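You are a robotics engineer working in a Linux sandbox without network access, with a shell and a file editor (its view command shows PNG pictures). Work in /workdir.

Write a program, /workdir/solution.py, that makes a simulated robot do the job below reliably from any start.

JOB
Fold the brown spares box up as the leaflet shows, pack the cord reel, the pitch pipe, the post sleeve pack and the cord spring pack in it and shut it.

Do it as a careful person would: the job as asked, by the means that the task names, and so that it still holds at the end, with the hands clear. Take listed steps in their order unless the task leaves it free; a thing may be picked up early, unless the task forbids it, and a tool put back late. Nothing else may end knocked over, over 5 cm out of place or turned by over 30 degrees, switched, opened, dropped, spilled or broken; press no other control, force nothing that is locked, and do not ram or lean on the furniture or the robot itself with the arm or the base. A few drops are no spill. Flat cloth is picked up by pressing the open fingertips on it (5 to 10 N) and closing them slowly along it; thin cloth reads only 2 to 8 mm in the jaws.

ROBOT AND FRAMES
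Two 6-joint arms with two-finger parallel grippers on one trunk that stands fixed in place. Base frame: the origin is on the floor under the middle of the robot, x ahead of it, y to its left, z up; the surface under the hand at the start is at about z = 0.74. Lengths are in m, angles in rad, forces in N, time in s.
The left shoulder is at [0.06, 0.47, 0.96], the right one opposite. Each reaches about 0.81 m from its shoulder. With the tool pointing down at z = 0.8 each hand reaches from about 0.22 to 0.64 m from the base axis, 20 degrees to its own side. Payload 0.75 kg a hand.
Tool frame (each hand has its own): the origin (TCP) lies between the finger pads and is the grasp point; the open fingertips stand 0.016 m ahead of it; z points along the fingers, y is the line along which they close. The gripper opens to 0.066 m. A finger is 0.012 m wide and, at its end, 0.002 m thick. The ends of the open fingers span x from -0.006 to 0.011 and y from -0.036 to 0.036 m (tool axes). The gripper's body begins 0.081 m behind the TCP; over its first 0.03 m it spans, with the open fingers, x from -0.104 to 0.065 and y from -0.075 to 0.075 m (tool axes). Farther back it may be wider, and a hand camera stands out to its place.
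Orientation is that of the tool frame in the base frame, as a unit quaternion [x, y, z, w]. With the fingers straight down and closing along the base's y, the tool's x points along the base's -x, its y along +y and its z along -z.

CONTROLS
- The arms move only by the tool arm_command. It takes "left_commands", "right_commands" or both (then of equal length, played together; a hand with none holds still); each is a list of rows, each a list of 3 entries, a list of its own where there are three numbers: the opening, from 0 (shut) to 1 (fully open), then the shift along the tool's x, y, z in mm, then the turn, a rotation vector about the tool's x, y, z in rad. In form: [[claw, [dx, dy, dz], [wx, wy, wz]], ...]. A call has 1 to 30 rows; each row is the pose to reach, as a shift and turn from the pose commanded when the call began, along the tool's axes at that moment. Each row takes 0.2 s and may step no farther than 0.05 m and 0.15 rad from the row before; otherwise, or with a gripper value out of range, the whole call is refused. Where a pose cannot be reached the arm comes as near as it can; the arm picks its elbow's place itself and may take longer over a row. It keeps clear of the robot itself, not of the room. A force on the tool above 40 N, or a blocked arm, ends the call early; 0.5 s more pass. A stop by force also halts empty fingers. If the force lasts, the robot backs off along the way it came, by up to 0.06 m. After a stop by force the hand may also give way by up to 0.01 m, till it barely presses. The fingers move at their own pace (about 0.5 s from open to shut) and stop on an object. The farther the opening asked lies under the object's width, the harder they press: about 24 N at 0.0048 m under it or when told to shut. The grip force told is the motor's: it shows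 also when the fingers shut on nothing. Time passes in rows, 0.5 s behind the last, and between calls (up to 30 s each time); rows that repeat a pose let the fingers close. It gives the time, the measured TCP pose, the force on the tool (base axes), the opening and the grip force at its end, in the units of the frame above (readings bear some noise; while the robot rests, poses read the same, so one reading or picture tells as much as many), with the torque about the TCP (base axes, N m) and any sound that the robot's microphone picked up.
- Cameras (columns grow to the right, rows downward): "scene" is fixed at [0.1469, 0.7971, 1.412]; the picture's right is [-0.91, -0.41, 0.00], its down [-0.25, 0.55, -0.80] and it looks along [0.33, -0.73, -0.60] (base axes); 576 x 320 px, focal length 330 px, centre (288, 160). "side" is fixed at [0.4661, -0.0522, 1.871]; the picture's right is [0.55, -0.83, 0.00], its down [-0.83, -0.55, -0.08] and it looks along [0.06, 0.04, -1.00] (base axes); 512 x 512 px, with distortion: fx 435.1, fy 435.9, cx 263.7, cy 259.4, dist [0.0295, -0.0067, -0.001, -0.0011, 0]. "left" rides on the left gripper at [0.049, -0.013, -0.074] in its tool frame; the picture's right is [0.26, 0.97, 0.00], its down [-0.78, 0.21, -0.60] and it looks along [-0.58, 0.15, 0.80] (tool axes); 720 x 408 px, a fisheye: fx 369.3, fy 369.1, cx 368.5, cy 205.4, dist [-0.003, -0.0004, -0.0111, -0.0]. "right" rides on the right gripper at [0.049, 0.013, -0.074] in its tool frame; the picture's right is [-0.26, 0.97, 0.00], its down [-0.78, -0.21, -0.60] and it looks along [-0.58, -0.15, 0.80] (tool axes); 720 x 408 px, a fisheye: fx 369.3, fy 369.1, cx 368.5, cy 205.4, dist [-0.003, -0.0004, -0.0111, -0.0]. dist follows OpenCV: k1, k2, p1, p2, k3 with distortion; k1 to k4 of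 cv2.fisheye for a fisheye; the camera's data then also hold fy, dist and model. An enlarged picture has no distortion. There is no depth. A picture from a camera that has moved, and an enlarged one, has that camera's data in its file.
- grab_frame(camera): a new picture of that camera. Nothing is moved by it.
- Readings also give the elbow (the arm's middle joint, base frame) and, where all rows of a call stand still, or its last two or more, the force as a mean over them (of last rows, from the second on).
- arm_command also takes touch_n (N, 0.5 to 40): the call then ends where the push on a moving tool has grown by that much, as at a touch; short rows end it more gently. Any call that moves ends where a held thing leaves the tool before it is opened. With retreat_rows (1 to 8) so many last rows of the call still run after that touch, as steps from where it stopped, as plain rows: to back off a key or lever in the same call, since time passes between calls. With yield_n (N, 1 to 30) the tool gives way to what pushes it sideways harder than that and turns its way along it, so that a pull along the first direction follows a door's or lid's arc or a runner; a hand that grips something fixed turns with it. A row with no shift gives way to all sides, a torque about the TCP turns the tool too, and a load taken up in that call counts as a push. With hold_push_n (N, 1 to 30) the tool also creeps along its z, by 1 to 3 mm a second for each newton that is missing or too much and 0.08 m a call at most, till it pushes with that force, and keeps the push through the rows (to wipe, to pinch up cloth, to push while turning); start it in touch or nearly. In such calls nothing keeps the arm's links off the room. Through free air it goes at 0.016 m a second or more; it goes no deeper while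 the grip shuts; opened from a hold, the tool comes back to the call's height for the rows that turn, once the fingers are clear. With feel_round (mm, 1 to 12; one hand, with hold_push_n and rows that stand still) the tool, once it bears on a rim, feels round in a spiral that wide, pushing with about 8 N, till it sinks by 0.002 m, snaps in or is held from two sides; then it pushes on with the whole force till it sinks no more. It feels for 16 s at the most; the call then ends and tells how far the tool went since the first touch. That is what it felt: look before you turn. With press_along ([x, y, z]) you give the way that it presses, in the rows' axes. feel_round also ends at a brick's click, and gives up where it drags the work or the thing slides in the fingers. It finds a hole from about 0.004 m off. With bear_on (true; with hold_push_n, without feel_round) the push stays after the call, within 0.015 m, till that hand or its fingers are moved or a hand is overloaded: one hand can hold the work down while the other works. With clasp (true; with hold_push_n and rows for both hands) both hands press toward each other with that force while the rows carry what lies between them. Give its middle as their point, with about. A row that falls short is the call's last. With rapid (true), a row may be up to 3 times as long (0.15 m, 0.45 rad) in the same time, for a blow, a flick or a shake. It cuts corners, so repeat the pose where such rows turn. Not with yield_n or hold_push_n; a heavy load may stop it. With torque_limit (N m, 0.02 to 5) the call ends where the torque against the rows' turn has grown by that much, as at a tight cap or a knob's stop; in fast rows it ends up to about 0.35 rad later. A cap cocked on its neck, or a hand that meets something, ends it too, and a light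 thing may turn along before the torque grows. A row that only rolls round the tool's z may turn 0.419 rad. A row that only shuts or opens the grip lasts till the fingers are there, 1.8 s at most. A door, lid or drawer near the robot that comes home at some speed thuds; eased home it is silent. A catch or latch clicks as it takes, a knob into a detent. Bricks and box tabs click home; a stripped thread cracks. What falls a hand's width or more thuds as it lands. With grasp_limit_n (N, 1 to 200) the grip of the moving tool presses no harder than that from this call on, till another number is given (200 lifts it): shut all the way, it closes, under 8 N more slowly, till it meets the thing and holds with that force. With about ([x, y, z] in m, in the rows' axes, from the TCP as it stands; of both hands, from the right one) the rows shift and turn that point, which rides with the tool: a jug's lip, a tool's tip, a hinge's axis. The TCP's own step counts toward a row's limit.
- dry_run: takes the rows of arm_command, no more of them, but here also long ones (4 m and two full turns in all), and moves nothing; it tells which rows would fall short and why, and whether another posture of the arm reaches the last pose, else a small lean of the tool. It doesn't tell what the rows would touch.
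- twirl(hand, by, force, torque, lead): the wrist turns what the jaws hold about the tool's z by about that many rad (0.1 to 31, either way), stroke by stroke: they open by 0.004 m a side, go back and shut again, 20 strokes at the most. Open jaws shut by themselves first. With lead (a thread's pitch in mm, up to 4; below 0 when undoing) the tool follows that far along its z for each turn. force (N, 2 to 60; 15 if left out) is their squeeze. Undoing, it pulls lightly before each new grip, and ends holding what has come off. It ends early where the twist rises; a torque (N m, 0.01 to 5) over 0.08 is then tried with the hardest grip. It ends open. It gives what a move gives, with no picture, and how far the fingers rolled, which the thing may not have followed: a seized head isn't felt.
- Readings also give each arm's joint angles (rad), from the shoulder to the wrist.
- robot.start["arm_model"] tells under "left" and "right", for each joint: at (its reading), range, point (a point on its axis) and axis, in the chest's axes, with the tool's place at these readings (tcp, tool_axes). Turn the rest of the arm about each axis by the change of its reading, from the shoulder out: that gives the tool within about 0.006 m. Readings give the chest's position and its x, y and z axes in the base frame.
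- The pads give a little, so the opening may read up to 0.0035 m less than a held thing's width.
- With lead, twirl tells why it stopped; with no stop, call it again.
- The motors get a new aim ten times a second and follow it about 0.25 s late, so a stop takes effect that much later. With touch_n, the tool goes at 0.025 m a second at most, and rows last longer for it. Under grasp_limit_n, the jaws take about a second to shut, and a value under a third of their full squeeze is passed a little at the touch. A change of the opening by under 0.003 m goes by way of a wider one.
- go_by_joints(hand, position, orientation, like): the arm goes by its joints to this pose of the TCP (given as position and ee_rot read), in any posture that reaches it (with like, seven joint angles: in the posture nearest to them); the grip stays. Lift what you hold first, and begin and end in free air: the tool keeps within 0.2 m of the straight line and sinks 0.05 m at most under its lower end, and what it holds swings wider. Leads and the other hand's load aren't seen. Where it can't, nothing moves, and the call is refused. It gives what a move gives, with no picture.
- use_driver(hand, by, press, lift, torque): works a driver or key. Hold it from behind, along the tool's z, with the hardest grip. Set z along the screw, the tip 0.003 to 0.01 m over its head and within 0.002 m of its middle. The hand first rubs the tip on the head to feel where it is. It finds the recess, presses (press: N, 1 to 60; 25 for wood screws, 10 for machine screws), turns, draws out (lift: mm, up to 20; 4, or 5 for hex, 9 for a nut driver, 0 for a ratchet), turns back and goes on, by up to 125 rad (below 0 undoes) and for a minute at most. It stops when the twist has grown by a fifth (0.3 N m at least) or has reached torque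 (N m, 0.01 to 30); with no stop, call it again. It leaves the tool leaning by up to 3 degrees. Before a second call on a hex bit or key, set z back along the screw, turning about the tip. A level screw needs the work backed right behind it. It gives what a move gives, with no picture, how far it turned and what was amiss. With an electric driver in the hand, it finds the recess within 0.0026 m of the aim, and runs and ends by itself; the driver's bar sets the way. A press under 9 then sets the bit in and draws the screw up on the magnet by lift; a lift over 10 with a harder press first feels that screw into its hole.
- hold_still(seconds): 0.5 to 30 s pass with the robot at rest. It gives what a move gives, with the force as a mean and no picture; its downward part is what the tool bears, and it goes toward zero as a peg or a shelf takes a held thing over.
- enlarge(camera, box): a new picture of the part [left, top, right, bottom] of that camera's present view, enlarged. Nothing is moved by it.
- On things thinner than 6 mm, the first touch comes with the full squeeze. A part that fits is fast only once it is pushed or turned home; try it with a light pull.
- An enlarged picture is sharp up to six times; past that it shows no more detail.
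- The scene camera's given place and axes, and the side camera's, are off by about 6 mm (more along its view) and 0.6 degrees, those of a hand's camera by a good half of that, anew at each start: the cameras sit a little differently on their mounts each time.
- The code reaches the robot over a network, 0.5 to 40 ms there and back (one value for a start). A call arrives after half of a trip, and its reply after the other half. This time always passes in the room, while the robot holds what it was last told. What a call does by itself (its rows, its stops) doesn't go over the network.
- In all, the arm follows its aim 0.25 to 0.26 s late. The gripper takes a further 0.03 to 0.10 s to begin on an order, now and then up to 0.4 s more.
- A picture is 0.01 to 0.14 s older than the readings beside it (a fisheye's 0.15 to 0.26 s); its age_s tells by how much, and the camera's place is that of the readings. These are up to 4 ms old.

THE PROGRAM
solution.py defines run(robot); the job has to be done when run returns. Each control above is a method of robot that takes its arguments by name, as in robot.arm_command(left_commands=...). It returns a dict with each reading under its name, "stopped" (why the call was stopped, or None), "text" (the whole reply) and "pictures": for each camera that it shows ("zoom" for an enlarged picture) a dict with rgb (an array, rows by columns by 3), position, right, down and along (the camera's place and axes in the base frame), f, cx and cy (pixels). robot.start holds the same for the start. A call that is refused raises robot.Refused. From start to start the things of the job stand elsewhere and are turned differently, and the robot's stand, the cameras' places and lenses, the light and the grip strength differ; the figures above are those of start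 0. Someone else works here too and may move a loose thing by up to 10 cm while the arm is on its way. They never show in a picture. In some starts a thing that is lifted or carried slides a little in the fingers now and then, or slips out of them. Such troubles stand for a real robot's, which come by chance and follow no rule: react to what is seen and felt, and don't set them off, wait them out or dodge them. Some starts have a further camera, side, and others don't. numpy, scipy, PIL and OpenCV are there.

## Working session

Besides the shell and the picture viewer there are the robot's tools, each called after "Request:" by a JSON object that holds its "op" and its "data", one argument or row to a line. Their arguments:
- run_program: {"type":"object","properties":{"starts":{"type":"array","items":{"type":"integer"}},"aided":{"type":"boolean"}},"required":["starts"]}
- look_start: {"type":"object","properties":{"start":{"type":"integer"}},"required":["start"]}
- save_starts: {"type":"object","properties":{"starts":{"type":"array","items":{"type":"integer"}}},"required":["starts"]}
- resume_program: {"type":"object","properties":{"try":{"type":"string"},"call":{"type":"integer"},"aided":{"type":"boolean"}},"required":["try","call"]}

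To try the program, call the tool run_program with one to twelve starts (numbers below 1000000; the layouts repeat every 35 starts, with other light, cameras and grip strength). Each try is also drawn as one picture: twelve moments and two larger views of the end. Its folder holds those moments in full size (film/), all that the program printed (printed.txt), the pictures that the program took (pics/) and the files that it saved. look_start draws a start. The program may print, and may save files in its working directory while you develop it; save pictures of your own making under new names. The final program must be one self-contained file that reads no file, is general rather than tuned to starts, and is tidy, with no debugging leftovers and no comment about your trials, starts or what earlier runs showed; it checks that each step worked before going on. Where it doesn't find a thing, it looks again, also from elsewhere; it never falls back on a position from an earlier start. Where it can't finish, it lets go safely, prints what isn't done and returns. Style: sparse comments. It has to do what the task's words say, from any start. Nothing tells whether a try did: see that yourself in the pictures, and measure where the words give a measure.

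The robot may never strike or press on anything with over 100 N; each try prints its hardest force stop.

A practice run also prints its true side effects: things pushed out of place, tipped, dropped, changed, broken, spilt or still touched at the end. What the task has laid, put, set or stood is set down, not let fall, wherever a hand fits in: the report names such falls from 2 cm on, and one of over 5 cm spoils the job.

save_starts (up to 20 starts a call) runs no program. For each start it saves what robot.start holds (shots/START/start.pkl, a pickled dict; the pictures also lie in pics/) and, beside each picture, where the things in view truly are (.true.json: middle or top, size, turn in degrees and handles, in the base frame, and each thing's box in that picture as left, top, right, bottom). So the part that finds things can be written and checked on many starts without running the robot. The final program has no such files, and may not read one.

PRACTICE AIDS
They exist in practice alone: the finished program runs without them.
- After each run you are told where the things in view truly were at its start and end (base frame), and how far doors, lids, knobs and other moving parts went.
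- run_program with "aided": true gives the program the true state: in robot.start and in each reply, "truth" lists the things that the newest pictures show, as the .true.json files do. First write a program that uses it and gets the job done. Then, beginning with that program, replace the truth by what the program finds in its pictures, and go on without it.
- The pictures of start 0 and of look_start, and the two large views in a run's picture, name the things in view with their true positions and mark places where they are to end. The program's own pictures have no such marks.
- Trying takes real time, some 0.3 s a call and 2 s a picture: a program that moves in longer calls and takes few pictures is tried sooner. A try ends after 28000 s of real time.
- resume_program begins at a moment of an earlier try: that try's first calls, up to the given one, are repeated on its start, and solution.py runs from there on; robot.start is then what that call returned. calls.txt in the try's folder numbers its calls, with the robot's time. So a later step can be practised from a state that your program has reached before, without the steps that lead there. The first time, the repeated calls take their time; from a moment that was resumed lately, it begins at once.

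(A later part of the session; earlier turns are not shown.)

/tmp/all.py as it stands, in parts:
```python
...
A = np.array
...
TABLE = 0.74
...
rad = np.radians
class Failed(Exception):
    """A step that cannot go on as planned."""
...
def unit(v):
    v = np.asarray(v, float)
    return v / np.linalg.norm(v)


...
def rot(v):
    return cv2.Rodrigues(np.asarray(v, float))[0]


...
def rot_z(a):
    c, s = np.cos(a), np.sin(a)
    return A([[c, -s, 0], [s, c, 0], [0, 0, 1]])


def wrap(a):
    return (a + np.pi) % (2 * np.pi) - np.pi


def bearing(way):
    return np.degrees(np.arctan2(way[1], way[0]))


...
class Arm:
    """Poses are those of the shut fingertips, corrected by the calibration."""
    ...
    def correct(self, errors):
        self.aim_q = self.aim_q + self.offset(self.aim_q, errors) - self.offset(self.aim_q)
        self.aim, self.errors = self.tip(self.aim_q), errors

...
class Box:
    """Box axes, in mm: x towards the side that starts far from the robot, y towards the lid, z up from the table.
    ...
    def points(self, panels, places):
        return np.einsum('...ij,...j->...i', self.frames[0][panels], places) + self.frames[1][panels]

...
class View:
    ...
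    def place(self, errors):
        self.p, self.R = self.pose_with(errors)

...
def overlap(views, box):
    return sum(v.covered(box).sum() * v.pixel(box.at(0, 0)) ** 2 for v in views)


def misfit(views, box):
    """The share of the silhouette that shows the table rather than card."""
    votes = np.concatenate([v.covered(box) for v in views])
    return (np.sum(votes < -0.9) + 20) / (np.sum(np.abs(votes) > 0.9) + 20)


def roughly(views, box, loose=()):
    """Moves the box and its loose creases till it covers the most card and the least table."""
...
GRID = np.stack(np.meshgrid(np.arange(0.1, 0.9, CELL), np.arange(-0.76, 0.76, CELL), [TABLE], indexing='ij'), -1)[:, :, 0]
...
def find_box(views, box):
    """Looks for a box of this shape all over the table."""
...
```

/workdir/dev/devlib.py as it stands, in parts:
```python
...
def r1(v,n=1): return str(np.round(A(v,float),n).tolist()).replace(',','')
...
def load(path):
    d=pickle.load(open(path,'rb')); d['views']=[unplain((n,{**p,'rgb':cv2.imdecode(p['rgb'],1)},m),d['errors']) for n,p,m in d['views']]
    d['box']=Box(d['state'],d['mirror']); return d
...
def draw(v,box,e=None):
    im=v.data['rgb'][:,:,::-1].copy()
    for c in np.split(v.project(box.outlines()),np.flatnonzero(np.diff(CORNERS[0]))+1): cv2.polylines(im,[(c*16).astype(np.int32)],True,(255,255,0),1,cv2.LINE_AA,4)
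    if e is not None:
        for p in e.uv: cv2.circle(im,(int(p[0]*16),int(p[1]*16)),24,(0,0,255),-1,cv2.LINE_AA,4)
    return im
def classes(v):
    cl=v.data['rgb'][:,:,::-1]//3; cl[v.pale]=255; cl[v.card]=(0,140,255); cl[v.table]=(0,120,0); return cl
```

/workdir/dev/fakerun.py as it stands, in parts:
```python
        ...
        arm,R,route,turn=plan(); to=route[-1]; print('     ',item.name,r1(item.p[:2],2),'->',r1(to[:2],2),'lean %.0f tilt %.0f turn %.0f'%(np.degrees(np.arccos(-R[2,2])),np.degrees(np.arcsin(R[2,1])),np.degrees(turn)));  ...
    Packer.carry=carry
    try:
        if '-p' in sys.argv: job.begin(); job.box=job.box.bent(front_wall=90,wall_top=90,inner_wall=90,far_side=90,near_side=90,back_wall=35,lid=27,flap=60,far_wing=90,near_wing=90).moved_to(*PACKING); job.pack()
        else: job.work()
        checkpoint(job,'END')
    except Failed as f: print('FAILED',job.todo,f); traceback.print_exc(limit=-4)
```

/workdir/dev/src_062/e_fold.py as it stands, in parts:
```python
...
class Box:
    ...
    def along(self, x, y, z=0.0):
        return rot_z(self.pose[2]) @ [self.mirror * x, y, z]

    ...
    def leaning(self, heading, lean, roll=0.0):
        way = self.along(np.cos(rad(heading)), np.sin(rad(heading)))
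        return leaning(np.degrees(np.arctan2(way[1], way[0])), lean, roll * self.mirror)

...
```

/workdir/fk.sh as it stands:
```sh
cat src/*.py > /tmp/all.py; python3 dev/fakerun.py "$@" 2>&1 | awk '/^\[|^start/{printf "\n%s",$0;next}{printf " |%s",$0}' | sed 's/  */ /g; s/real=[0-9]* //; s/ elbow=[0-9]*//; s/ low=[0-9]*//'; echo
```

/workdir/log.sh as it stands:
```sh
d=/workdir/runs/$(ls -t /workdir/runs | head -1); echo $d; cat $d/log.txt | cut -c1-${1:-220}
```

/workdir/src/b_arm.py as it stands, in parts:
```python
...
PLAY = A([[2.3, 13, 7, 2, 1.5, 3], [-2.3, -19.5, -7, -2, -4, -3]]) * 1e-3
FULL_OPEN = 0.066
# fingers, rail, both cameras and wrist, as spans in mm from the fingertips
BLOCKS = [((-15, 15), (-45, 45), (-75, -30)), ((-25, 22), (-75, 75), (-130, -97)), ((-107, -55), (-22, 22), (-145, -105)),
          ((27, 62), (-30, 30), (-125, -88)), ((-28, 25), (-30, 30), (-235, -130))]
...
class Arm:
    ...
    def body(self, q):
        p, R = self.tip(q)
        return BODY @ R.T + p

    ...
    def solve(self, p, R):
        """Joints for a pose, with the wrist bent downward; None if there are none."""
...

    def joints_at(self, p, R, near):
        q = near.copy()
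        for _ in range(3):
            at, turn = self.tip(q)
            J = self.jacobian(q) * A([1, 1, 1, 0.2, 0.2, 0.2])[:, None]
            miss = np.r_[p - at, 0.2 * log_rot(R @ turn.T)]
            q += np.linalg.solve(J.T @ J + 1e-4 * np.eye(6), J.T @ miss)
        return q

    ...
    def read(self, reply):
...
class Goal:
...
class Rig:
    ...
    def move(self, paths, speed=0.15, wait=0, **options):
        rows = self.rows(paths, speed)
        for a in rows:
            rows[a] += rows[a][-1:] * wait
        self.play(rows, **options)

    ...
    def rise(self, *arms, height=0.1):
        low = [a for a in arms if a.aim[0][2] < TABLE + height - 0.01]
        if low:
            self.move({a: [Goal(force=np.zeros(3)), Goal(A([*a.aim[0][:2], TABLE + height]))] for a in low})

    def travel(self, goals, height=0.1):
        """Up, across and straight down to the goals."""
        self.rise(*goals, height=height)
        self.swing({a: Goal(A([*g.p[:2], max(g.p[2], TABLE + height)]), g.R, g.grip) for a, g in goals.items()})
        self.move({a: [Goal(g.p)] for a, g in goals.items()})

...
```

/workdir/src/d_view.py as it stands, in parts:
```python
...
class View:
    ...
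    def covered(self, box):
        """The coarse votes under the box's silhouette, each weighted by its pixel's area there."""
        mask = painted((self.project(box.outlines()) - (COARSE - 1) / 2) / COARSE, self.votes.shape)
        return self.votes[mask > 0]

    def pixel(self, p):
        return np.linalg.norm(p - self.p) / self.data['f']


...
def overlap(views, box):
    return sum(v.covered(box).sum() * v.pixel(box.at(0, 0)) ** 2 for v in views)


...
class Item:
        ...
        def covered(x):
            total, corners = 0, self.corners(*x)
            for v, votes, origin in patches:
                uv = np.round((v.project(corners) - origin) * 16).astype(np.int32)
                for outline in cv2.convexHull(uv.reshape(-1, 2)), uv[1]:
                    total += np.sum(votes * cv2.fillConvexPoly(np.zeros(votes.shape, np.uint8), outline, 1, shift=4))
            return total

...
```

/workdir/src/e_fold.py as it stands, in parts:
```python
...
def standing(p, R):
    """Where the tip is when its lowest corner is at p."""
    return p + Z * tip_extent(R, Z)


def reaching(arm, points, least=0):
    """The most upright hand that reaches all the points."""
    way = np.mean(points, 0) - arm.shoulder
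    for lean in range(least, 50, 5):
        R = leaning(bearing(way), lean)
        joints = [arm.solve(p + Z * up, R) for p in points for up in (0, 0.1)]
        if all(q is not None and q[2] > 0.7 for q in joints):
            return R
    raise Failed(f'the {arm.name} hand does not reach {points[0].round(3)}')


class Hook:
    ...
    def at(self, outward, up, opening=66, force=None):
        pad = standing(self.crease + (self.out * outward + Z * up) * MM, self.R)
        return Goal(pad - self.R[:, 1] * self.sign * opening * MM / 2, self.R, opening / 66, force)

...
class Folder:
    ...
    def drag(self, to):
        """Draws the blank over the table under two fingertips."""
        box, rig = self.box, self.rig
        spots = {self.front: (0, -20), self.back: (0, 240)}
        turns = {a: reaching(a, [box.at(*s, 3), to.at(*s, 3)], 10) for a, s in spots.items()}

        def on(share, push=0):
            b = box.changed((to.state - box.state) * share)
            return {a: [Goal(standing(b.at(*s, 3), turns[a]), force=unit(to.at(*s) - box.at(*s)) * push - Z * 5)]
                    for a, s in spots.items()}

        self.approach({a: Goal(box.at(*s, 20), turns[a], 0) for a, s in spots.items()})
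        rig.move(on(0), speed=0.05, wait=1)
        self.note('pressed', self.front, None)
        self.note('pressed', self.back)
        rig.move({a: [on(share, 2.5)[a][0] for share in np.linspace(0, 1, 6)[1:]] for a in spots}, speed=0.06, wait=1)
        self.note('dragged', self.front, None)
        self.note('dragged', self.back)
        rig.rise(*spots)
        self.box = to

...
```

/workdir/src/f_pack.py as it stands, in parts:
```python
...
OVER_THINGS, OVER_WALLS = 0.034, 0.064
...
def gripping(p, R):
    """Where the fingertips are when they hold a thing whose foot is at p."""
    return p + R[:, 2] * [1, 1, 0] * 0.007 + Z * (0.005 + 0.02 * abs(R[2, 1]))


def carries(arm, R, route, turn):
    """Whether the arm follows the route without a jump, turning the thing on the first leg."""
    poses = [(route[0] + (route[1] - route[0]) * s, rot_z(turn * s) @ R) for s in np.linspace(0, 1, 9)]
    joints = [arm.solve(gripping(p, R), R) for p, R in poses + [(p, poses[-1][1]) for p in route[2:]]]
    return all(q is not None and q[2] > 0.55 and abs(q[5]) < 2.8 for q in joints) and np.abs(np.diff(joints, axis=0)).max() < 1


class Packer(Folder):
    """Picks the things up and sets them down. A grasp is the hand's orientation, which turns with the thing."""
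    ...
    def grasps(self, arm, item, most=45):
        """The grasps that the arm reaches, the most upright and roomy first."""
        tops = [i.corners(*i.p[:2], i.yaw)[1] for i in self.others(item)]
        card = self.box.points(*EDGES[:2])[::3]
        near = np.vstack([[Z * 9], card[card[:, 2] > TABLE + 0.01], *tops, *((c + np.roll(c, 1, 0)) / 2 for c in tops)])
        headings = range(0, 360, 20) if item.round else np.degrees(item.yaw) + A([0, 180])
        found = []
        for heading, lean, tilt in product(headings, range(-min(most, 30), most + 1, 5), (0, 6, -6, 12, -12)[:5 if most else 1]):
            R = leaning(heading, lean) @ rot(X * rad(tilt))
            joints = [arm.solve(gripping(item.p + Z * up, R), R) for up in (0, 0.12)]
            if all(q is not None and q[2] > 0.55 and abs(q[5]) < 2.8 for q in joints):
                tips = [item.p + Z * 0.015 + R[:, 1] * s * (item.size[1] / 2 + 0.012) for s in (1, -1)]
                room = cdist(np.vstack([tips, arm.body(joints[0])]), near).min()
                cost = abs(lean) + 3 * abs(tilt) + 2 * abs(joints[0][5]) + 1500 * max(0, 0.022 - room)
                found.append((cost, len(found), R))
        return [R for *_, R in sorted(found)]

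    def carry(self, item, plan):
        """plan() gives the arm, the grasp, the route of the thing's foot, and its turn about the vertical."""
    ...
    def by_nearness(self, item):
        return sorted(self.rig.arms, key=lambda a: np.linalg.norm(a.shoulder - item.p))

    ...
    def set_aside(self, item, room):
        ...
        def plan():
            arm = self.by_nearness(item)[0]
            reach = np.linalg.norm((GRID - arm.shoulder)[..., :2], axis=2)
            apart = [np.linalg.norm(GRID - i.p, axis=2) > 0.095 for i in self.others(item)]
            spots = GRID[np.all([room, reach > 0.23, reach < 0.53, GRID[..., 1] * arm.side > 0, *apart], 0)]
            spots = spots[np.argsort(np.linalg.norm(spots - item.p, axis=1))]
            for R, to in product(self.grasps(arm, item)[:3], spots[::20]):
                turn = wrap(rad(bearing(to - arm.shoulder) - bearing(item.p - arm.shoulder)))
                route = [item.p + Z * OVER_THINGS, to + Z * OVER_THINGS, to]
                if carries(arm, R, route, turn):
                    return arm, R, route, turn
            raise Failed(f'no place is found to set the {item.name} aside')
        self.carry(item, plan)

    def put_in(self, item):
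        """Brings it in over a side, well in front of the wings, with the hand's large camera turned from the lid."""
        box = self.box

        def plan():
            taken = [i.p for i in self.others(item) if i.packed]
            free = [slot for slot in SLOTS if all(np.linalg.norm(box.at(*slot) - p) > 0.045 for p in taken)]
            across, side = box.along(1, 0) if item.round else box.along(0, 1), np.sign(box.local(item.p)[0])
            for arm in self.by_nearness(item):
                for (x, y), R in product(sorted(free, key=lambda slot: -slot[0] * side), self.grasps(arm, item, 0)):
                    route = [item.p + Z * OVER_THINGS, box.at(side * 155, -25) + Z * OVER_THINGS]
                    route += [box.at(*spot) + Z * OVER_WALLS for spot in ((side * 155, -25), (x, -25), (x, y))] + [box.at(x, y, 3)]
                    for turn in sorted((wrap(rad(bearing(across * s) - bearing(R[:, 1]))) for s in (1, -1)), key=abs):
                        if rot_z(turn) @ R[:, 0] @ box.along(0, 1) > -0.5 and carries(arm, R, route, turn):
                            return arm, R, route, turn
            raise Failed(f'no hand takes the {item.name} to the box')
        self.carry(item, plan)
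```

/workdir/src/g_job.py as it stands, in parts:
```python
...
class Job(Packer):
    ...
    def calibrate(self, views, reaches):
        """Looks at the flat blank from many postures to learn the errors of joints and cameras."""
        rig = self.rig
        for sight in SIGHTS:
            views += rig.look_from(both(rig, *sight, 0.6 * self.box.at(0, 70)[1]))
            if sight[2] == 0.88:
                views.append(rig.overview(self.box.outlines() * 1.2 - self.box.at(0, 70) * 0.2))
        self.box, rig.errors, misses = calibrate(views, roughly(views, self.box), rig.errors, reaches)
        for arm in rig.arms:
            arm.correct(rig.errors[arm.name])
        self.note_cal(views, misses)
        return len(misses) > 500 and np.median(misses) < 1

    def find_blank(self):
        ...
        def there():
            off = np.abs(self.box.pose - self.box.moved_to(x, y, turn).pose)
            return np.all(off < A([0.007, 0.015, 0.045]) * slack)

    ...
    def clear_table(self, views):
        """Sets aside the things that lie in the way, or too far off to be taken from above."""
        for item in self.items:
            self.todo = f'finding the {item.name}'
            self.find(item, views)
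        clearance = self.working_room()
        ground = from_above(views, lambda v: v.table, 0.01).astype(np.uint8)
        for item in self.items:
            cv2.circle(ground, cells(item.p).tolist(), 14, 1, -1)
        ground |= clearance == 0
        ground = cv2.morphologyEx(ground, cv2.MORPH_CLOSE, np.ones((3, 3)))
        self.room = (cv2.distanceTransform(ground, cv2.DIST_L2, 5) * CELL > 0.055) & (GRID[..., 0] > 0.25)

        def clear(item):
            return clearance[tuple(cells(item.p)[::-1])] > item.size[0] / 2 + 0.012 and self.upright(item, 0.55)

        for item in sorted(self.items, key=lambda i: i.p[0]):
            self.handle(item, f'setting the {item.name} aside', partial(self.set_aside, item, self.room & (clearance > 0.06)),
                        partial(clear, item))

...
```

```bash
cd /workdir && python3 - <<'E'
import re
def sub(f,a,b,n=1):
    s=open(f).read(); assert s.count(a)>=1,(f,a); open(f,'w').write(s.replace(a,b) if n==0 else s.replace(a,b,n))
sub('src/b_arm.py','''    def joints_at(self''','''    def easy(self, p, R):
        """Joints for a pose that keeps off the limits and off the robot's platform; else None."""
        q = self.solve(p, R)
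        if q is not None and q[2] > 0.55 and abs(q[5]) < 2.8:
            x, _, z = (self.body(q) - PLATFORM).T
            if np.hypot(np.maximum(x, 0), np.maximum(z, 0)).min() > 0.017:
                return q

    def joints_at(self''')
sub('src/b_arm.py','''FULL_OPEN = 0.066
''','''FULL_OPEN = 0.066
PLATFORM = A([0.18, 0, 0.833])
''')
sub('src/e_fold.py','''def reaching(arm, points, least=0):
    """The most upright hand that reaches all the points."""
    way = np.mean(points, 0) - arm.shoulder
    for lean in range(least, 50, 5):
        R = leaning(bearing(way), lean)
        joints = [arm.solve(p + Z * up, R) for p in points for up in (0, 0.1)]
        if all(q is not None and q[2] > 0.7 for q in joints):
            return R
''','''def reaching(arm, points):
    """A nearly upright hand that reaches all the points."""
    way = np.mean(points, 0) - arm.shoulder
    for lean in sorted(range(-20, 50, 5), key=lambda lean: abs(lean - 11)):
        R = leaning(bearing(way), lean)
        if all(arm.easy(p + Z * up, R) is not None for p in points for up in (0, 0.12)):
            return R
''')
sub('src/e_fold.py',"to.at(*s, 3)], 10) for","to.at(*s, 3)]) for")
sub('src/f_pack.py','''    joints = [arm.solve(gripping(p, R), R) for p, R in poses + [(p, poses[-1][1]) for p in route[2:]]]
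    return all(q is not None and q[2] > 0.55 and abs(q[5]) < 2.8 for q in joints) and''','''    joints = [arm.easy(gripping(p, R), R) for p, R in poses + [(p, poses[-1][1]) for p in route[2:]]]
    return all(q is not None for q in joints) and''')
sub('src/f_pack.py','''            joints = [arm.solve(gripping(item.p + Z * up, R), R) for up in (0, 0.12)]
            if all(q is not None and q[2] > 0.55 and abs(q[5]) < 2.8 for q in joints):
                tips = [item.p + Z * 0.015 + R[:, 1] * s * (item.size[1] / 2 + 0.012) for s in (1, -1)]
                room = cdist(np.vstack([tips, arm.body(joints[0])]), near).min()
                cost = abs(lean) + 3 * abs(tilt) + 2 * abs(joints[0][5]) + 1500 * max(0, 0.022 - room)
                found.append((cost, len(found), R))
        return [R for *_, R in sorted(found)]
''','''            q = arm.easy(gripping(item.p, R), R)
            if q is not None and arm.easy(gripping(item.p + Z * 0.12, R), R) is not None:
                tips = [item.p + Z * 0.015 + R[:, 1] * s * (item.size[1] / 2 + 0.012) for s in (1, -1)]
                room = cdist(np.vstack([tips, arm.body(q)]), near).min()
                found.append((abs(lean) + 3 * abs(tilt) + 2 * abs(q[5]) + 1500 * max(0, 0.022 - room), R))
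        return sorted(found, key=lambda grasp: grasp[0])
''')
sub('src/f_pack.py','"""The grasps that the arm reaches, the most upright and roomy first."""','"""The grasps that the arm reaches, each with its cost; the most upright and roomy first."""')
sub('src/f_pack.py','''            for R, to in product(self.grasps(arm, item)[:3], spots[::20]):''','''            for (_, R), to in product(self.grasps(arm, item)[:3], spots[::20]):''')
sub('src/f_pack.py','''            raise Failed(f'no place is found to set the {item.name} aside')
        self.carry(item, plan)
''','''            raise Failed(f'no place is found to set the {item.name} aside')
        if self.grasps(self.by_nearness(item)[0], item):
            self.carry(item, plan)
        else:
            self.draw_near(item)

    def draw_near(self, item):
        """Draws a thing that no grasp reaches towards the middle of the arm's range, under a fingertip."""
        rig, arm = self.rig, self.by_nearness(item)[0]
        top = item.p + Z * item.size[2]
        to = top + unit((arm.shoulder + [0.4, -0.08 * arm.side, 0] - top) * [1, 1, 0]) * 0.06
        R, item.p = reaching(arm, [top, to]), None
        rig.travel({arm: Goal(standing(top + Z * 0.015, R), R, 0)}, height=0.12)
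        rig.move({arm: [Goal(standing(top, R), force=-Z * 4), Goal(standing(to, R))]}, speed=0.05)
        rig.rise(arm)
''')
sub('src/f_pack.py','''            for arm in self.by_nearness(item):
                for (x, y), R in product(sorted(free, key=lambda slot: -slot[0] * side), self.grasps(arm, item, 0)):
                    route = [item.p + Z * OVER_THINGS, box.at(side * 155, -25) + Z * OVER_THINGS]
                    route += [box.at(*spot) + Z * OVER_WALLS for spot in ((side * 155, -25), (x, -25), (x, y))] + [box.at(x, y, 3)]
                    for turn in sorted((wrap(rad(bearing(across * s) - bearing(R[:, 1]))) for s in (1, -1)), key=abs):
                        if rot_z(turn) @ R[:, 0] @ box.along(0, 1) > -0.5 and carries(arm, R, route, turn):
                            return arm, R, route, turn
''','''            for arm in self.by_nearness(item):
                ways = [(cost, R, wrap(rad(bearing(across * s) - bearing(R[:, 1]))))
                        for cost, R in self.grasps(arm, item, 0) for s in (1, -1)]
                ways.sort(key=lambda way: way[0] + 4 * abs(way[2]))
                for (x, y), (_, R, turn) in product(sorted(free, key=lambda slot: -slot[0] * side), ways):
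                    route = [item.p + Z * OVER_THINGS, box.at(side * 155, -25) + Z * OVER_THINGS]
                    route += [box.at(*spot) + Z * OVER_WALLS for spot in ((side * 155, -25), (x, -25), (x, y))] + [box.at(x, y, 3)]
                    if rot_z(turn) @ R[:, 0] @ box.along(0, 1) > -0.5 and carries(arm, R, route, turn):
                        return arm, R, route, turn
''')
sub('src/g_job.py',"0.6 * self.box.at(0, 70)[1]))","np.clip(0.6 * self.box.at(0, 70)[1], -0.04, 0.04)))")
sub('src/g_job.py',"(GRID[..., 0] > 0.25)","(GRID[..., 0] > 0.28)")
sub('dev/fakerun.py',"    Packer.carry=carry\n","""    Packer.carry=carry
    _dn=Packer.__dict__.get('_d',Packer.draw_near); Packer._d=_dn
    def dn(self,item):
        p=item.p; print('      DRAW',item.name); _dn(self,item); item.p=A([*self.by_nearness(type('I',(),dict(p=p)))[0].aim[0][:2],TABLE])
    Packer.draw_near=dn
""")
E
(./fk.sh -p $(seq 0 17) > /tmp/fkp1.txt &  ./fk.sh -p $(seq 18 34) > /tmp/fkp2.txt; wait); cat /tmp/fkp[12].txt > /tmp/fkp.txt;  grep -n "FAILED\|DRAW" /tmp/fkp.txt | cut -c1-300 | head; awk '/^start/{s=$2} /plat=([0-9]|1[0-6]) |hands=[0-3][0-9] |hands=[0-3][0-9]$/{print s": "$0}' /tmp/fkp.txt | cut -c1-250; grep -o "turn -*[0-9]*" /tmp/fkp.txt | awk '{a=$2<0?-$2:$2; h[int(a/30)*30]++} END{for(k in h)print k,h[k]}' | sort -n; grep -c aside /tmp/fkp.txt
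```

```text
156:[10] t=34 setting the post sleeve pack aside | DRAW post sleeve pack | [10] FAILED: the right hand does not reach [ 0.215 -0.332 0.76 ] | hands=144 plat=148 -foot=-377 q4=101 box=999
157:[16] t=38 setting the post sleeve pack aside | DRAW post sleeve pack | [16] FAILED: the right hand does not reach [ 0.215 -0.332 0.76 ] | hands=141 plat=182 -foot=-349 q4=116 box=999
158:[20] t=40 setting the post sleeve pack aside | DRAW post sleeve pack | [20] FAILED: the right hand does not reach [ 0.215 -0.332 0.76 ] | hands=141 plat=183 -foot=-348 q4=116 box=999
159:[24] t=43 setting the post sleeve pack aside | DRAW post sleeve pack | [24] FAILED: the right hand does not reach [ 0.215 -0.332 0.76 ] | hands=141 plat=184 -foot=-347 q4=116 box=999
160:[28] t=45 setting the post sleeve pack aside | DRAW post sleeve pack | [28] FAILED: the right hand does not reach [ 0.215 -0.332 0.76 ] | hands=141 plat=185 -foot=-346 q4=115 box=999
161:[32] t=47 setting the post sleeve pack aside | DRAW post sleeve pack | [32] FAILED: the right hand does not reach [ 0.215 -0.332 0.76 ] |FAILED setting the post sleeve pack aside the right hand does not reach [ 0.215 -0.332 0.76 ]
263:[38] t=64 setting the post sleeve pack aside | DRAW post sleeve pack | handsS=999 plat=231 -foot=-678 q4=48 box=999 hands=999
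0: [50] t=100 packing the cord reel | cord reel [0.33 0.4] -> [0.42 0.04] lean 0 tilt 0 turn -20 | hands=26 plat=45 -foot=-443 q4=46 box=67 handsS=51
10: [36] t=85 packing the cord reel | cord reel [0.54 0.49] -> [0.42 0.04] lean 0 tilt 0 turn -40 | hands=26 plat=93 -foot=-517 q4=83 box=67 handsS=51
24: [50] t=98 packing the cord reel | cord reel [0.29 0.33] -> [0.42 0.04] lean 0 tilt 0 turn 0 | hands=26 plat=17 -foot=-443 q4=44 box=67 handsS=51
31: [37] t=66 moving the box into reach | handsS=39 plat=19 -foot=-535 q4=49 box=96 hands=39
0 143
30 28
60 25
67
```

Request:
{"op": "run_program", "data": {
  "starts": [5],
  "aided": true
}}

```text
start 5: the program ran to its end; ended at 137 s after 101 calls; force stops 0; side effects: none; picture: runs/067_start5/film.png
truly, at the start (base frame, m): brown spares box middle [0.419, 0.119, 0.741], turned -172.0 degrees; cord reel middle [0.348, 0.378, 0.751], turned 176.0 degrees; brown spares box inside top [0.419, 0.117, 0.743], turned -172.0 degrees; pitch pipe middle [0.539, 0.362, 0.749], turned -23.0 degrees; post sleeve pack middle [0.317, -0.304, 0.75], turned -81.0 degrees; cord spring pack middle [0.388, -0.306, 0.749], turned -107.0 degrees; brown spares box right lid wing middle [0.34, -0.117, 0.741], turned to 0.0 degrees (shut 90.0, open 0.0); brown spares box right back ear middle [0.314, -0.009, 0.741], turned to 0.0 degrees (shut 90.0, open 0.0); brown spares box lid middle [0.45, -0.098, 0.741], turned to 0.0 degrees (shut 90.0, open 0.0); brown spares box back wall middle [0.435, 0.008, 0.741], turned to -0.0 degrees (shut 90.0, open 0.0); brown spares box front wall middle [0.403, 0.23, 0.741], turned to -0.0 degrees (shut 90.0, open 0.0); brown spares box wall top middle [0.398, 0.259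, 0.741], turned to -0.0 degrees (shut 90.0, open 0.0); brown spares box right front ear middle [0.282, 0.213, 0.741], turned to -0.0 degrees (shut 90.0, open 0.0); brown spares box inner wall middle [0.394, 0.287, 0.741], turned to -0.0 degrees (shut 90.0, open 0.0); brown spares box lid flap middle [0.465, -0.199, 0.741], turned to 0.0 degrees (shut 90.0, open 0.0); brown spares box right side middle [0.298, 0.102, 0.741], turned to 0.0 degrees (shut 90.0, open 0.0)
truly, at the end (base frame, m): brown spares box middle [0.419, 0.119, 0.741], turned -172.0 degrees; cord reel middle [0.348, 0.378, 0.751], turned 176.0 degrees; brown spares box inside top [0.419, 0.117, 0.743], turned -172.0 degrees; pitch pipe middle [0.539, 0.362, 0.749], turned -23.0 degrees; post sleeve pack middle [0.317, -0.304, 0.75], turned -81.0 degrees; cord spring pack middle [0.388, -0.306, 0.749], turned -107.0 degrees; brown spares box right lid wing middle [0.34, -0.117, 0.741], turned to 0.0 degrees (shut 90.0, open 0.0); brown spares box front wall middle [0.403, 0.23, 0.741], turned to -0.0 degrees (shut 90.0, open 0.0); brown spares box right front ear middle [0.282, 0.213, 0.741], turned to -0.0 degrees (shut 90.0, open 0.0); brown spares box wall top middle [0.398, 0.259, 0.741], turned to -0.0 degrees (shut 90.0, open 0.0); brown spares box right side middle [0.298, 0.102, 0.741], turned to 0.0 degrees (shut 90.0, open 0.0); brown spares box lid middle [0.45, -0.098, 0.741], turned to 0.0 degrees (shut 90.0, open 0.0); brown spares box inner wall middle [0.394, 0.287, 0.741], turned to -0.0 degrees (shut 90.0, open 0.0); brown spares box right back ear middle [0.314, -0.009, 0.741], turned to 0.0 degrees (shut 90.0, open 0.0); brown spares box lid flap middle [0.465, -0.199, 0.741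], turned to 0.0 degrees (shut 90.0, open 0.0); brown spares box back wall middle [0.435, 0.008, 0.741], turned to -0.0 degrees (shut 90.0, open 0.0)
truly, parts that move: brown spares box right lid wing turns from 90 (shut) to 0 (open) degrees: 0 at the start, 0 to 0 on the way, 0 at the end; brown spares box right back ear turns from 90 (shut) to 0 (open) degrees: 0 at the start, 0 to 0 on the way, 0 at the end; brown spares box lid turns from 90 (shut) to 0 (open) degrees: 0 at the start, 0 to 0 on the way, 0 at the end; brown spares box back wall turns from 90 (shut) to 0 (open) degrees: -0 at the start, -0 to -0 on the way, -0 at the end; brown spares box front wall turns from 90 (shut) to 0 (open) degrees: -0 at the start, -0 to -0 on the way, -0 at the end; brown spares box wall top turns from 90 (shut) to 0 (open) degrees: -0 at the start, -0 to -0 on the way, -0 at the end; brown spares box right front ear turns from 90 (shut) to 0 (open) degrees: -0 at the start, -0 to -0 on the way, -0 at the end; brown spares box inner wall turns from 90 (shut) to 0 (open) degrees: -0 at the start, -0 to -0 on the way, -0 at the end
not done: finding the blank (the blank is not found)
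```

```bash
cd /workdir && ./log.sh; ls runs/067_start5
```

```text
/workdir/runs/067_start5
  [31] cal n=1727 med=1.16 [0.445 -0.03 0.161] err [26.2 -149.4 -179.0]
      left [14.0 2.0 -6.0 -39.0 14.0 33.0 1.0 -3.0 1.0 -3.0 0.0 5.0 -4.0 -5.0 5.0 0.0]
      right [-6.0 10.0 -22.0 15.0 13.0 -4.0 -2.0 -5.0 0.0 2.0 5.0 5.0 -7.0 12.0 -0.0 -1.0]
      scene [3.0 -10.0 -3.0 -9.0 9.0 10.0]
  [63] cal n=1722 med=1.10 [0.448 -0.029 0.161] err [28.6 -147.6 -179.0]
      left [22.0 4.0 -10.0 -39.0 17.0 34.0 1.0 -3.0 7.0 -3.0 0.0 3.0 -5.0 -7.0 5.0 1.0]
      right [-2.0 19.0 -37.0 12.0 19.0 -5.0 -3.0 -6.0 -3.0 -2.0 6.0 4.0 -9.0 12.0 4.0 -1.0]
      scene [8.0 -8.0 -3.0 -10.0 10.0 7.0]
  [95] cal n=1704 med=1.11 [0.452 -0.023 0.177] err [33.1 -142.3 -178.1]
      left [33.0 -9.0 8.0 -38.0 5.0 41.0 2.0 -4.0 -1.0 5.0 0.0 5.0 -2.0 -3.0 3.0 1.0]
      right [3.0 16.0 -42.0 10.0 18.0 -1.0 -3.0 -12.0 -2.0 15.0 3.0 1.0 -7.0 0.0 12.0 0.0]
      scene [17.0 2.0 -11.0 -18.0 15.0 4.0]
Traceback (most recent call last):
  File "/tmp/all.py", line 1618, in begin
    self.clear_table(self.find_blank())
                     ~~~~~~~~~~~~~~~^^
  File "/tmp/all.py", line 1453, in find_blank
    raise Failed('the blank is not found')
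devlib.Failed: the blank is not found
not done: finding the blank (the blank is not found) t=137 real=197
cal_0031.pk
cal_0063.pk
cal_0095.pk
calls.txt
film
film.png
log.txt
pics
printed.txt
solution.py
```

```bash
cd /workdir && cat > /tmp/t3.py <<'E'
import sys; sys.path.insert(0,'/workdir/dev')
from devlib import *
d=load('/workdir/runs/067_start5/cal_0031.pk'); V=d['views']
for v in V: v.place(np.zeros(16 if v.arm else 6))
S=V[:8]; T=Box(d['true'])
t=time.time(); b=find_box(S,Box([0,0,0])); print(time.time()-t,b.pose,overlap(S,b),misfit(S,b)); r=roughly(S,T); print(r.pose,overlap(S,r),misfit(S,r))
print([ (v.name,round(overlap([v],b),4),round(overlap([v],r),4)) for v in S])
ims=[cv2.resize(draw(v,r),(600,340)) for v in S]+[cv2.resize(classes(v),(600,340)) for v in S[:1]]
cv2.imwrite('/workdir/v/a.png',np.vstack([np.hstack(ims[i:i+3]) for i in(0,3,6)]))
E
python3 /tmp/t3.py
```

```text
1.005232572555542 [ 0.4512 -0.0218  0.1623] 0.054441023218769743 0.04596694757579074
[ 0.425   0.125  -2.9978] 0.05178737631900022 0.03238237970347375
[('left', np.float64(0.0056), np.float64(0.0043)), ('right', np.float64(0.0018), np.float64(0.0025)), ('scene', np.float64(0.0128), np.float64(0.0118)), ('left', np.float64(0.0101), np.float64(0.0084)), ('right', np.float64(0.0071), np.float64(0.0091)), ('scene', np.float64(0.0135), np.float64(0.0126)), ('left', np.float64(0.0032), np.float64(0.0025)), ('right', np.float64(0.0004), np.float64(0.0006))]
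```

View /workdir/v/a.png

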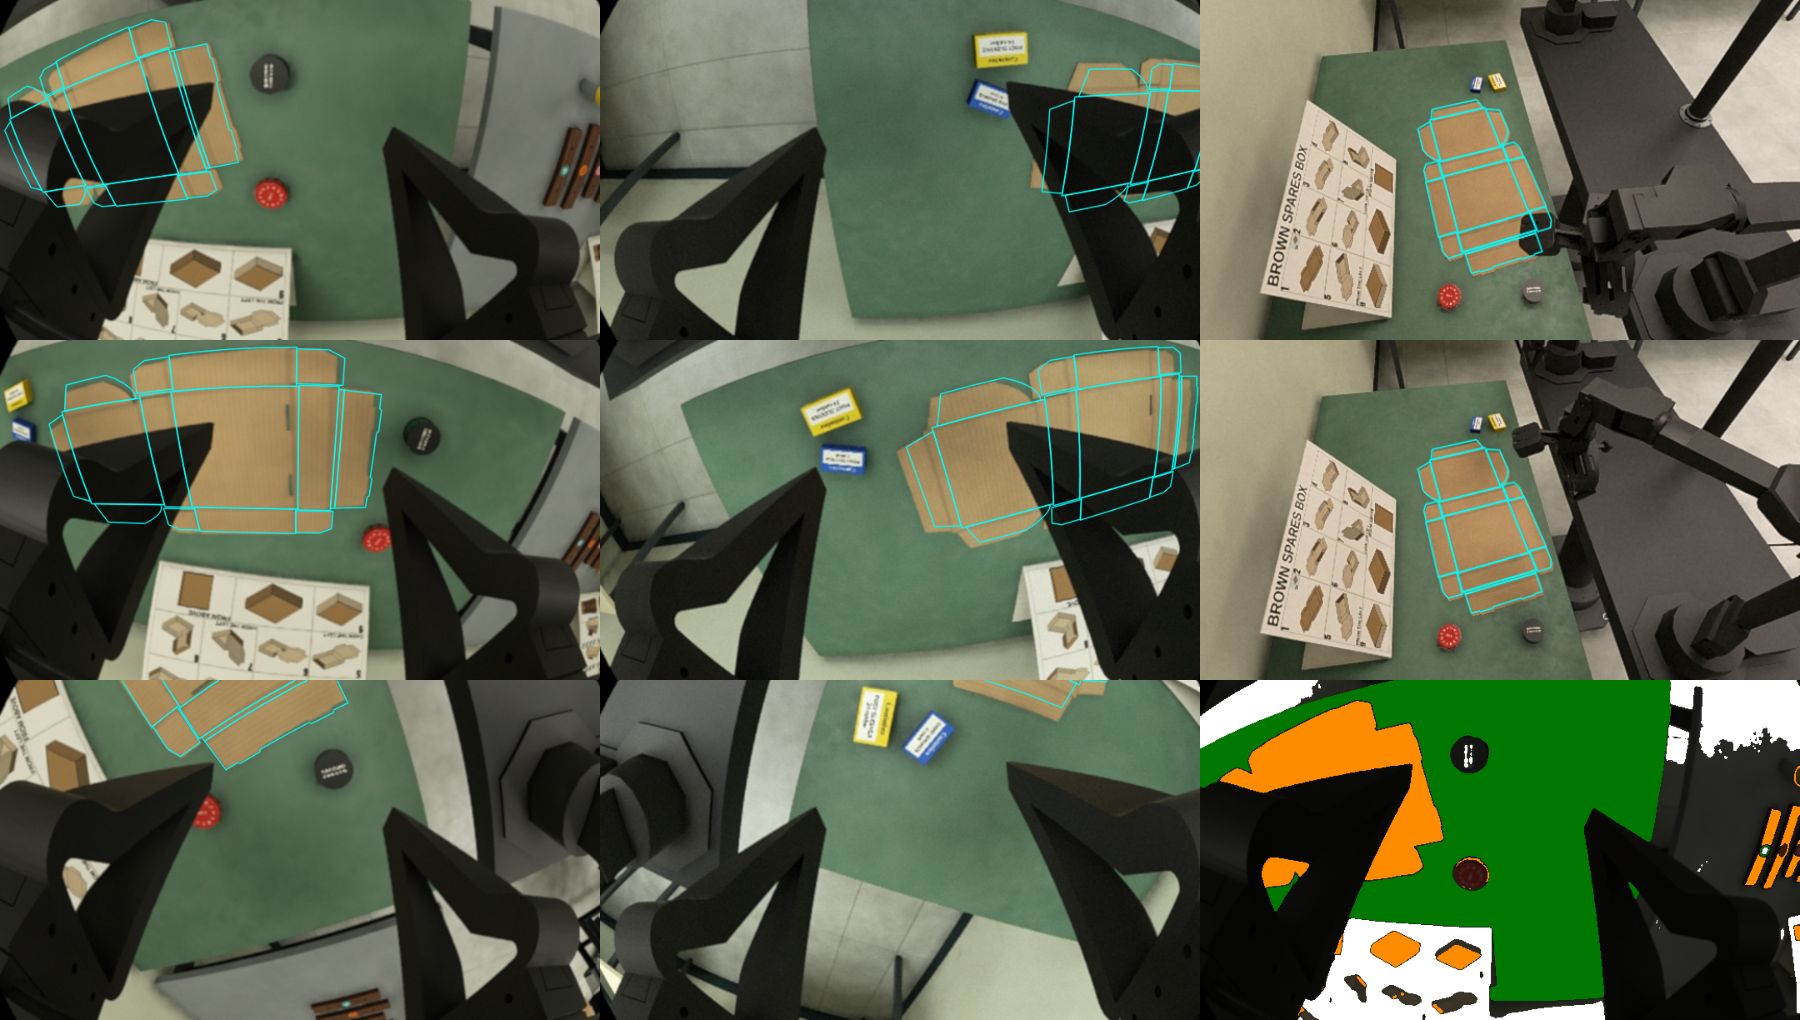

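```bash
cd /workdir && cat > dev/sub.py <<'E'
def sub(f,a,b,n=1):
    f='/workdir/'+f if f[0]!='/' else f
    s=open(f).read(); assert s.count(a)>=1,(f,a); assert n==0 or s.count(a)==1,('many',f,a); open(f,'w').write(s.replace(a,b))
E
python3 - <<'E'
import sys; sys.path.insert(0,'/workdir/dev')
from sub import sub
sub('src/d_view.py',"v.covered(box).sum() * v.pixel(box.at(0, 0)) ** 2 for","v.covered(box).sum() * ((v.mount_height - TABLE) / v.data['f']) ** 2 for".replace('v.mount_height','v.p[2]'))
sub('src/d_view.py','"""The coarse votes under the box\'s silhouette, each weighted by its pixel\'s area there."""','"""The coarse votes under the box\'s silhouette: 1 for card, -1 for what is plainly something else."""')
sub('src/g_job.py','''        self.box, rig.errors, misses = calibrate(views, roughly(views, self.box), rig.errors, reaches)
        for arm in rig.arms:
            arm.correct(rig.errors[arm.name])
        self.note_cal(views, misses)
        return len(misses) > 500 and np.median(misses) < 1
''','''        self.box, errors, misses = calibrate(views, roughly(views, self.box), rig.errors, reaches)
        good = len(misses) > 500 and np.median(misses) < 0.8
        if good:
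            rig.errors = errors
            for arm in rig.arms:
                arm.correct(errors[arm.name])
        self.note_cal(views, misses)
        return good
''')
sub('src/f_pack.py',"arm.easy(gripping(item.p + Z * 0.12, R), R) is not None","arm.easy(gripping(item.p + Z * 0.04, R), R) is not None")
E
python3 /tmp/t3.py; cat /tmp/t2.py | head -30
```

```text
0.9096202850341797 [0.4262 0.1248 3.2914] 0.03550918872803653 0.02747104767034743
[ 0.425   0.125  -2.9978] 0.035481935922216296 0.03238237970347375
[('left', np.float64(0.0024), np.float64(0.0024)), ('right', np.float64(0.0007), np.float64(0.0008)), ('scene', np.float64(0.009), np.float64(0.0091)), ('left', np.float64(0.0066), np.float64(0.0065)), ('right', np.float64(0.0048), np.float64(0.0047)), ('scene', np.float64(0.0096), np.float64(0.0096)), ('left', np.float64(0.0022), np.float64(0.0021)), ('right', np.float64(0.0003), np.float64(0.0003))]
import sys; sys.path.insert(0,'/workdir/dev')
import glob,pickle,time
exec(''.join(open(f).read() for f in sorted(glob.glob('/workdir/src/[a-d]*.py'))))
np.set_printoptions(precision=1,suppress=True,linewidth=170)
L=pickle.load(open('/workdir/dev/layouts.pkl','rb'))
for s in range(35):
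    d=pickle.load(open(f'/workdir/shots/{s}/start.pkl','rb')); b=L[s]['brown spares box']
    V=[View(d['pictures'][c],c,None,np.zeros(6)) for c in('scene','side')]
    t=time.time(); box=find_box(V,Box([0,0,0])); e=box.pose-[*b['centre'][:2],rad(b['yaw'])]; e[2]=wrap(e[2]); o=[]
    t1=time.time()-t
    for spec in ITEMS:
        i=Item(*spec); T=L[s][i.name]; ok=i.find(V[1:])
        o.append(str(np.r_[(i.p-T['centre'])[:2]*1000,[] if i.round else np.degrees(wrap(2*(i.yaw-rad(T['yaw'])))/2)].round().astype(int)) if ok else '-')
    print(s,e*[1000,1000,57.3],round(misfit(V,box),2),*o,round(t1,1),round(time.time()-t-t1,1))
```

```bash
cd /workdir && cat > /tmp/t4.py <<'E'
import sys; sys.path.insert(0,'/workdir/dev')
from devlib import *
a=Arm('right'); p=A([0.215,-0.332,TABLE])
for h,lean,tilt in product((-108,72),(-15,0,15,30),(-12,-6,0,6,12)):
    R=leaning(h,lean)@rot(X*rad(tilt)); q=a.solve(gripping(p,R),R)
    if q is None: continue
    x,_,z=(a.body(q)-PLATFORM).T
    print(h,lean,tilt,r1(q,2),round(1000*np.hypot(np.maximum(x,0),np.maximum(z,0)).min()), a.easy(gripping(p+Z*.04,R),R) is not None, a.easy(gripping(p+Z*.12,R),R) is not None)
E
python3 /tmp/t4.py; sed -i "s/for c in('scene','side')\]/for c in('scene',)]/; s/ok=i.find(V\[1:\])/ok=i.find(V)/" /tmp/t2.py; python3 /tmp/t2.py | awk '{printf "%s; ",$0} NR%2==0{print ""}' | sed 's/  */ /g'
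```

```text
-108 -15 6 [0.45 0.17 2.75 1.15 0.29 1.2] 0 False True
-108 -15 12 [0.38 0.2 2.69 0.95 0.41 1.33] 0 False True
-108 0 -12 [0.92 0.14 2.71 -0.76 0.29 -2.75] 0 False False
-108 0 0 [0.72 0.17 2.65 0.0 0.32 2.61] 0 False True
-108 0 6 [0.63 0.19 2.61 0.21 0.42 2.32] 0 False True
-108 0 12 [0.56 0.22 2.56 0.32 0.53 2.15] 0 False True
-108 15 0 [0.83 0.28 2.48 -0.18 0.63 2.87] 0 False True
-108 15 6 [0.75 0.29 2.44 -0.05 0.69 2.7] 0 False True
-108 15 12 [0.68 0.31 2.4 0.05 0.76 2.55] 0 False True
-108 30 6 [0.83 0.44 2.27 -0.13 0.96 2.85] 0 False True
-108 30 12 [0.77 0.45 2.24 -0.05 1.01 2.75] 0 False True
72 -15 -12 [0.69 0.33 2.39 0.06 0.76 -0.58] 0 False True
72 -15 -6 [0.76 0.3 2.42 -0.05 0.69 -0.44] 0 False True
72 -15 0 [0.84 0.29 2.46 -0.18 0.64 -0.26] 0 False True
72 -15 6 [0.92 0.28 2.49 -0.32 0.62 -0.06] 0 False True
72 -15 12 [1.0 0.27 2.51 -0.48 0.61 0.15] 0 False True
72 0 -12 [0.57 0.22 2.54 0.32 0.53 -0.98] 0 False True
72 0 -6 [0.65 0.19 2.59 0.21 0.43 -0.8] 0 False True
72 0 0 [0.73 0.18 2.63 0.0 0.33 -0.52] 0 False True
72 0 6 [0.83 0.16 2.67 -0.34 0.29 -0.1] 0 False True
72 0 12 [0.93 0.15 2.69 -0.73 0.3 0.38] 0 False True
72 15 -12 [0.4 0.19 2.68 0.93 0.42 -1.77] 0 False True
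72 15 -6 [0.48 0.16 2.73 1.12 0.29 -1.88] 0 False True
72 30 -12 [0.18 0.28 2.77 1.52 0.56 -2.62] 0 False True
72 30 -6 [0.24 0.26 2.84 1.85 0.52 -2.88] 0 False True
0 [ 6.4 -2.4 0.9] 0.02 [ 158 -863] [ 3 -1] [1 0 5] [ 7 -12 -15] 0.3 0.3; 1 [-4.8 4. 0.9] 0.03 [-245 -455] [-5 9] [ -2 18 -10] [-9 35 -9] 0.3 0.2; 
2 [-1.8 -2.2 -0.4] 0.03 [ 180 -528] [-2 -2] - [-8 1 -3] 0.3 0.2; 3 [-4.2 1.6 -0.3] 0.02 [56 45] - [-9 -8 -3] [-8 -5 4] 0.4 0.3; 
4 [ 9.9 19.3 0.4] 0.02 [ 21 266] [ 9 27] [ 3 9 -1] [ 6 10 -1] 0.3 0.2; 5 [ 4.6 14.2 -0.1] 0.02 [ 58 -468] [ 3 15] [ 9 28 -3] [ 4 25 3] 0.3 0.2; 
6 [ -2.6 -10.5 2. ] 0.02 [ 99 146] [ -6 -27] [ 3 -11 0] [ 3 -8 1] 0.3 0.2; 7 [1.1 1.4 0.1] 0.03 [-224 -570] - [ -3 26 -24] [ 4 12 4] 0.3 0.2; 
8 [ 4.9 -2.1 -0.5] 0.02 [-31 65] [7 3] [ 2 -4 4] [ 3 -4 0] 0.3 0.2; 9 [ 6.4 -5.3 0.3] 0.02 [10 3] [8 1] [ 7 4 -31] - 0.4 0.2; 
10 [-0.1 0.6 1. ] 0.03 [ 200 -971] [ 0 -1] [-1 15 1] [-6 10 6] 0.3 0.2; 11 [-4.7 -9.5 0.4] 0.02 - - [-1 3 2] [ -1 -1 -10] 0.3 0.2; 
12 [-10.2 -5.5 0.4] 0.02 [-50 142] [-18 -19] [-8 -9 -3] [-10 -6 4] 0.3 0.3; 13 [-6.1 1.3 -0.7] 0.02 [228 66] [0 1] [-14 -3 10] [-9 0 -4] 0.3 0.3; 
14 [12.8 -7.8 -0.8] 0.03 [14 -2] [11 -6] - [12 -9 -1] 0.3 0.2; 15 [22.8 25. 0.7] 0.04 [579 319] [19 34] [21 12 49] [19 15 3] 0.3 0.2; 
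16 [18.5 18.6 -0.7] 0.02 [ 12 152] [18 22] [ 9 11 2] [ 9 8 -1] 0.4 0.3; 17 [-4.4 -8.9 0.3] 0.02 [110 -54] [-15 -25] [ -8 -17 -6] [ -7 -14 1] 0.2 0.2; 
18 [-7.6 6.5 -1.4] 0.03 [0 4] [-1 7] [-4 16 0] [-14 22 8] 0.4 0.2; 19 [-18.1 -14.7 0.2] 0.07 [ -35 -419] [-19 -11] [-39 12 6] [-35 -2 -20] 0.3 0.4; 
20 [-9.7 6.3 0.1] 0.02 [ 53 -209] [-13 5] [-7 1 -1] [-9 3 2] 0.3 0.2; 21 [ 3.8 2.9 -0.4] 0.03 - - [ 4 22 49] [ 4 10 -3] 0.3 0.2; 
22 [-0.2 2.1 -0. ] 0.02 [-200 -136] [-4 -6] [ 2 6 -4] [2 6 1] 0.3 0.2; 23 [ 9.4 -20.6 0.9] 0.02 [ 254 -459] [ 10 -16] [ -4 -13 -7] - 0.3 0.3; 
24 [ 6.2 -3.4 -0.1] 0.02 [ 393 -678] [6 0] - [ 14 5 -89] 0.3 0.2; 25 [-1.6 17.8 0.5] 0.03 - [-2 30] [ 7 6 -3] - 0.4 0.2; 
26 [ 6.3 10. -0.6] 0.04 [ 170 -394] [ 2 10] [-9 45 71] [ 2 18 -8] 0.5 0.3; 27 [11. -0.6 0.4] 0.01 [ 420 -771] [4 2] [11 0 3] [13 -3 -1] 0.3 0.3; 
28 [-19.3 7.7 0.3] 0.02 - [-18 3] [-11 7 -6] [-15 2 1] 0.4 0.3; 29 [ -9.5 -14.4 0.4] 0.05 [ 152 -331] [-12 -8] [-12 7 1] [-19 -2 -27] 0.4 0.3; 
30 [ 9.3 -18.6 1.4] 0.03 [ 65 -778] [ 11 -15] [ 0 -13 -48] [ 13 -27 9] 0.4 0.3; 31 [ 17.9 -16.6 -0.2] 0.02 [12 -2] [15 -8] [ 14 -8 -88] [ 15 -26 -5] 0.4 0.3; 
32 [1. 7.8 0.4] 0.02 [ 94 -188] - [-5 4 0] [-2 5 2] 0.3 0.2; 33 [-20.5 -10.7 1.7] 0.03 [ 128 -673] [-22 -13] [-16 1 11] [-24 -15 -14] 0.4 0.2; 
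34 [ -4. -10.5 -0.8] 0.03 [147 269] [ -6 -10] [-4 3 -6] [-7 -6 0] 0.3 0.2; 
```

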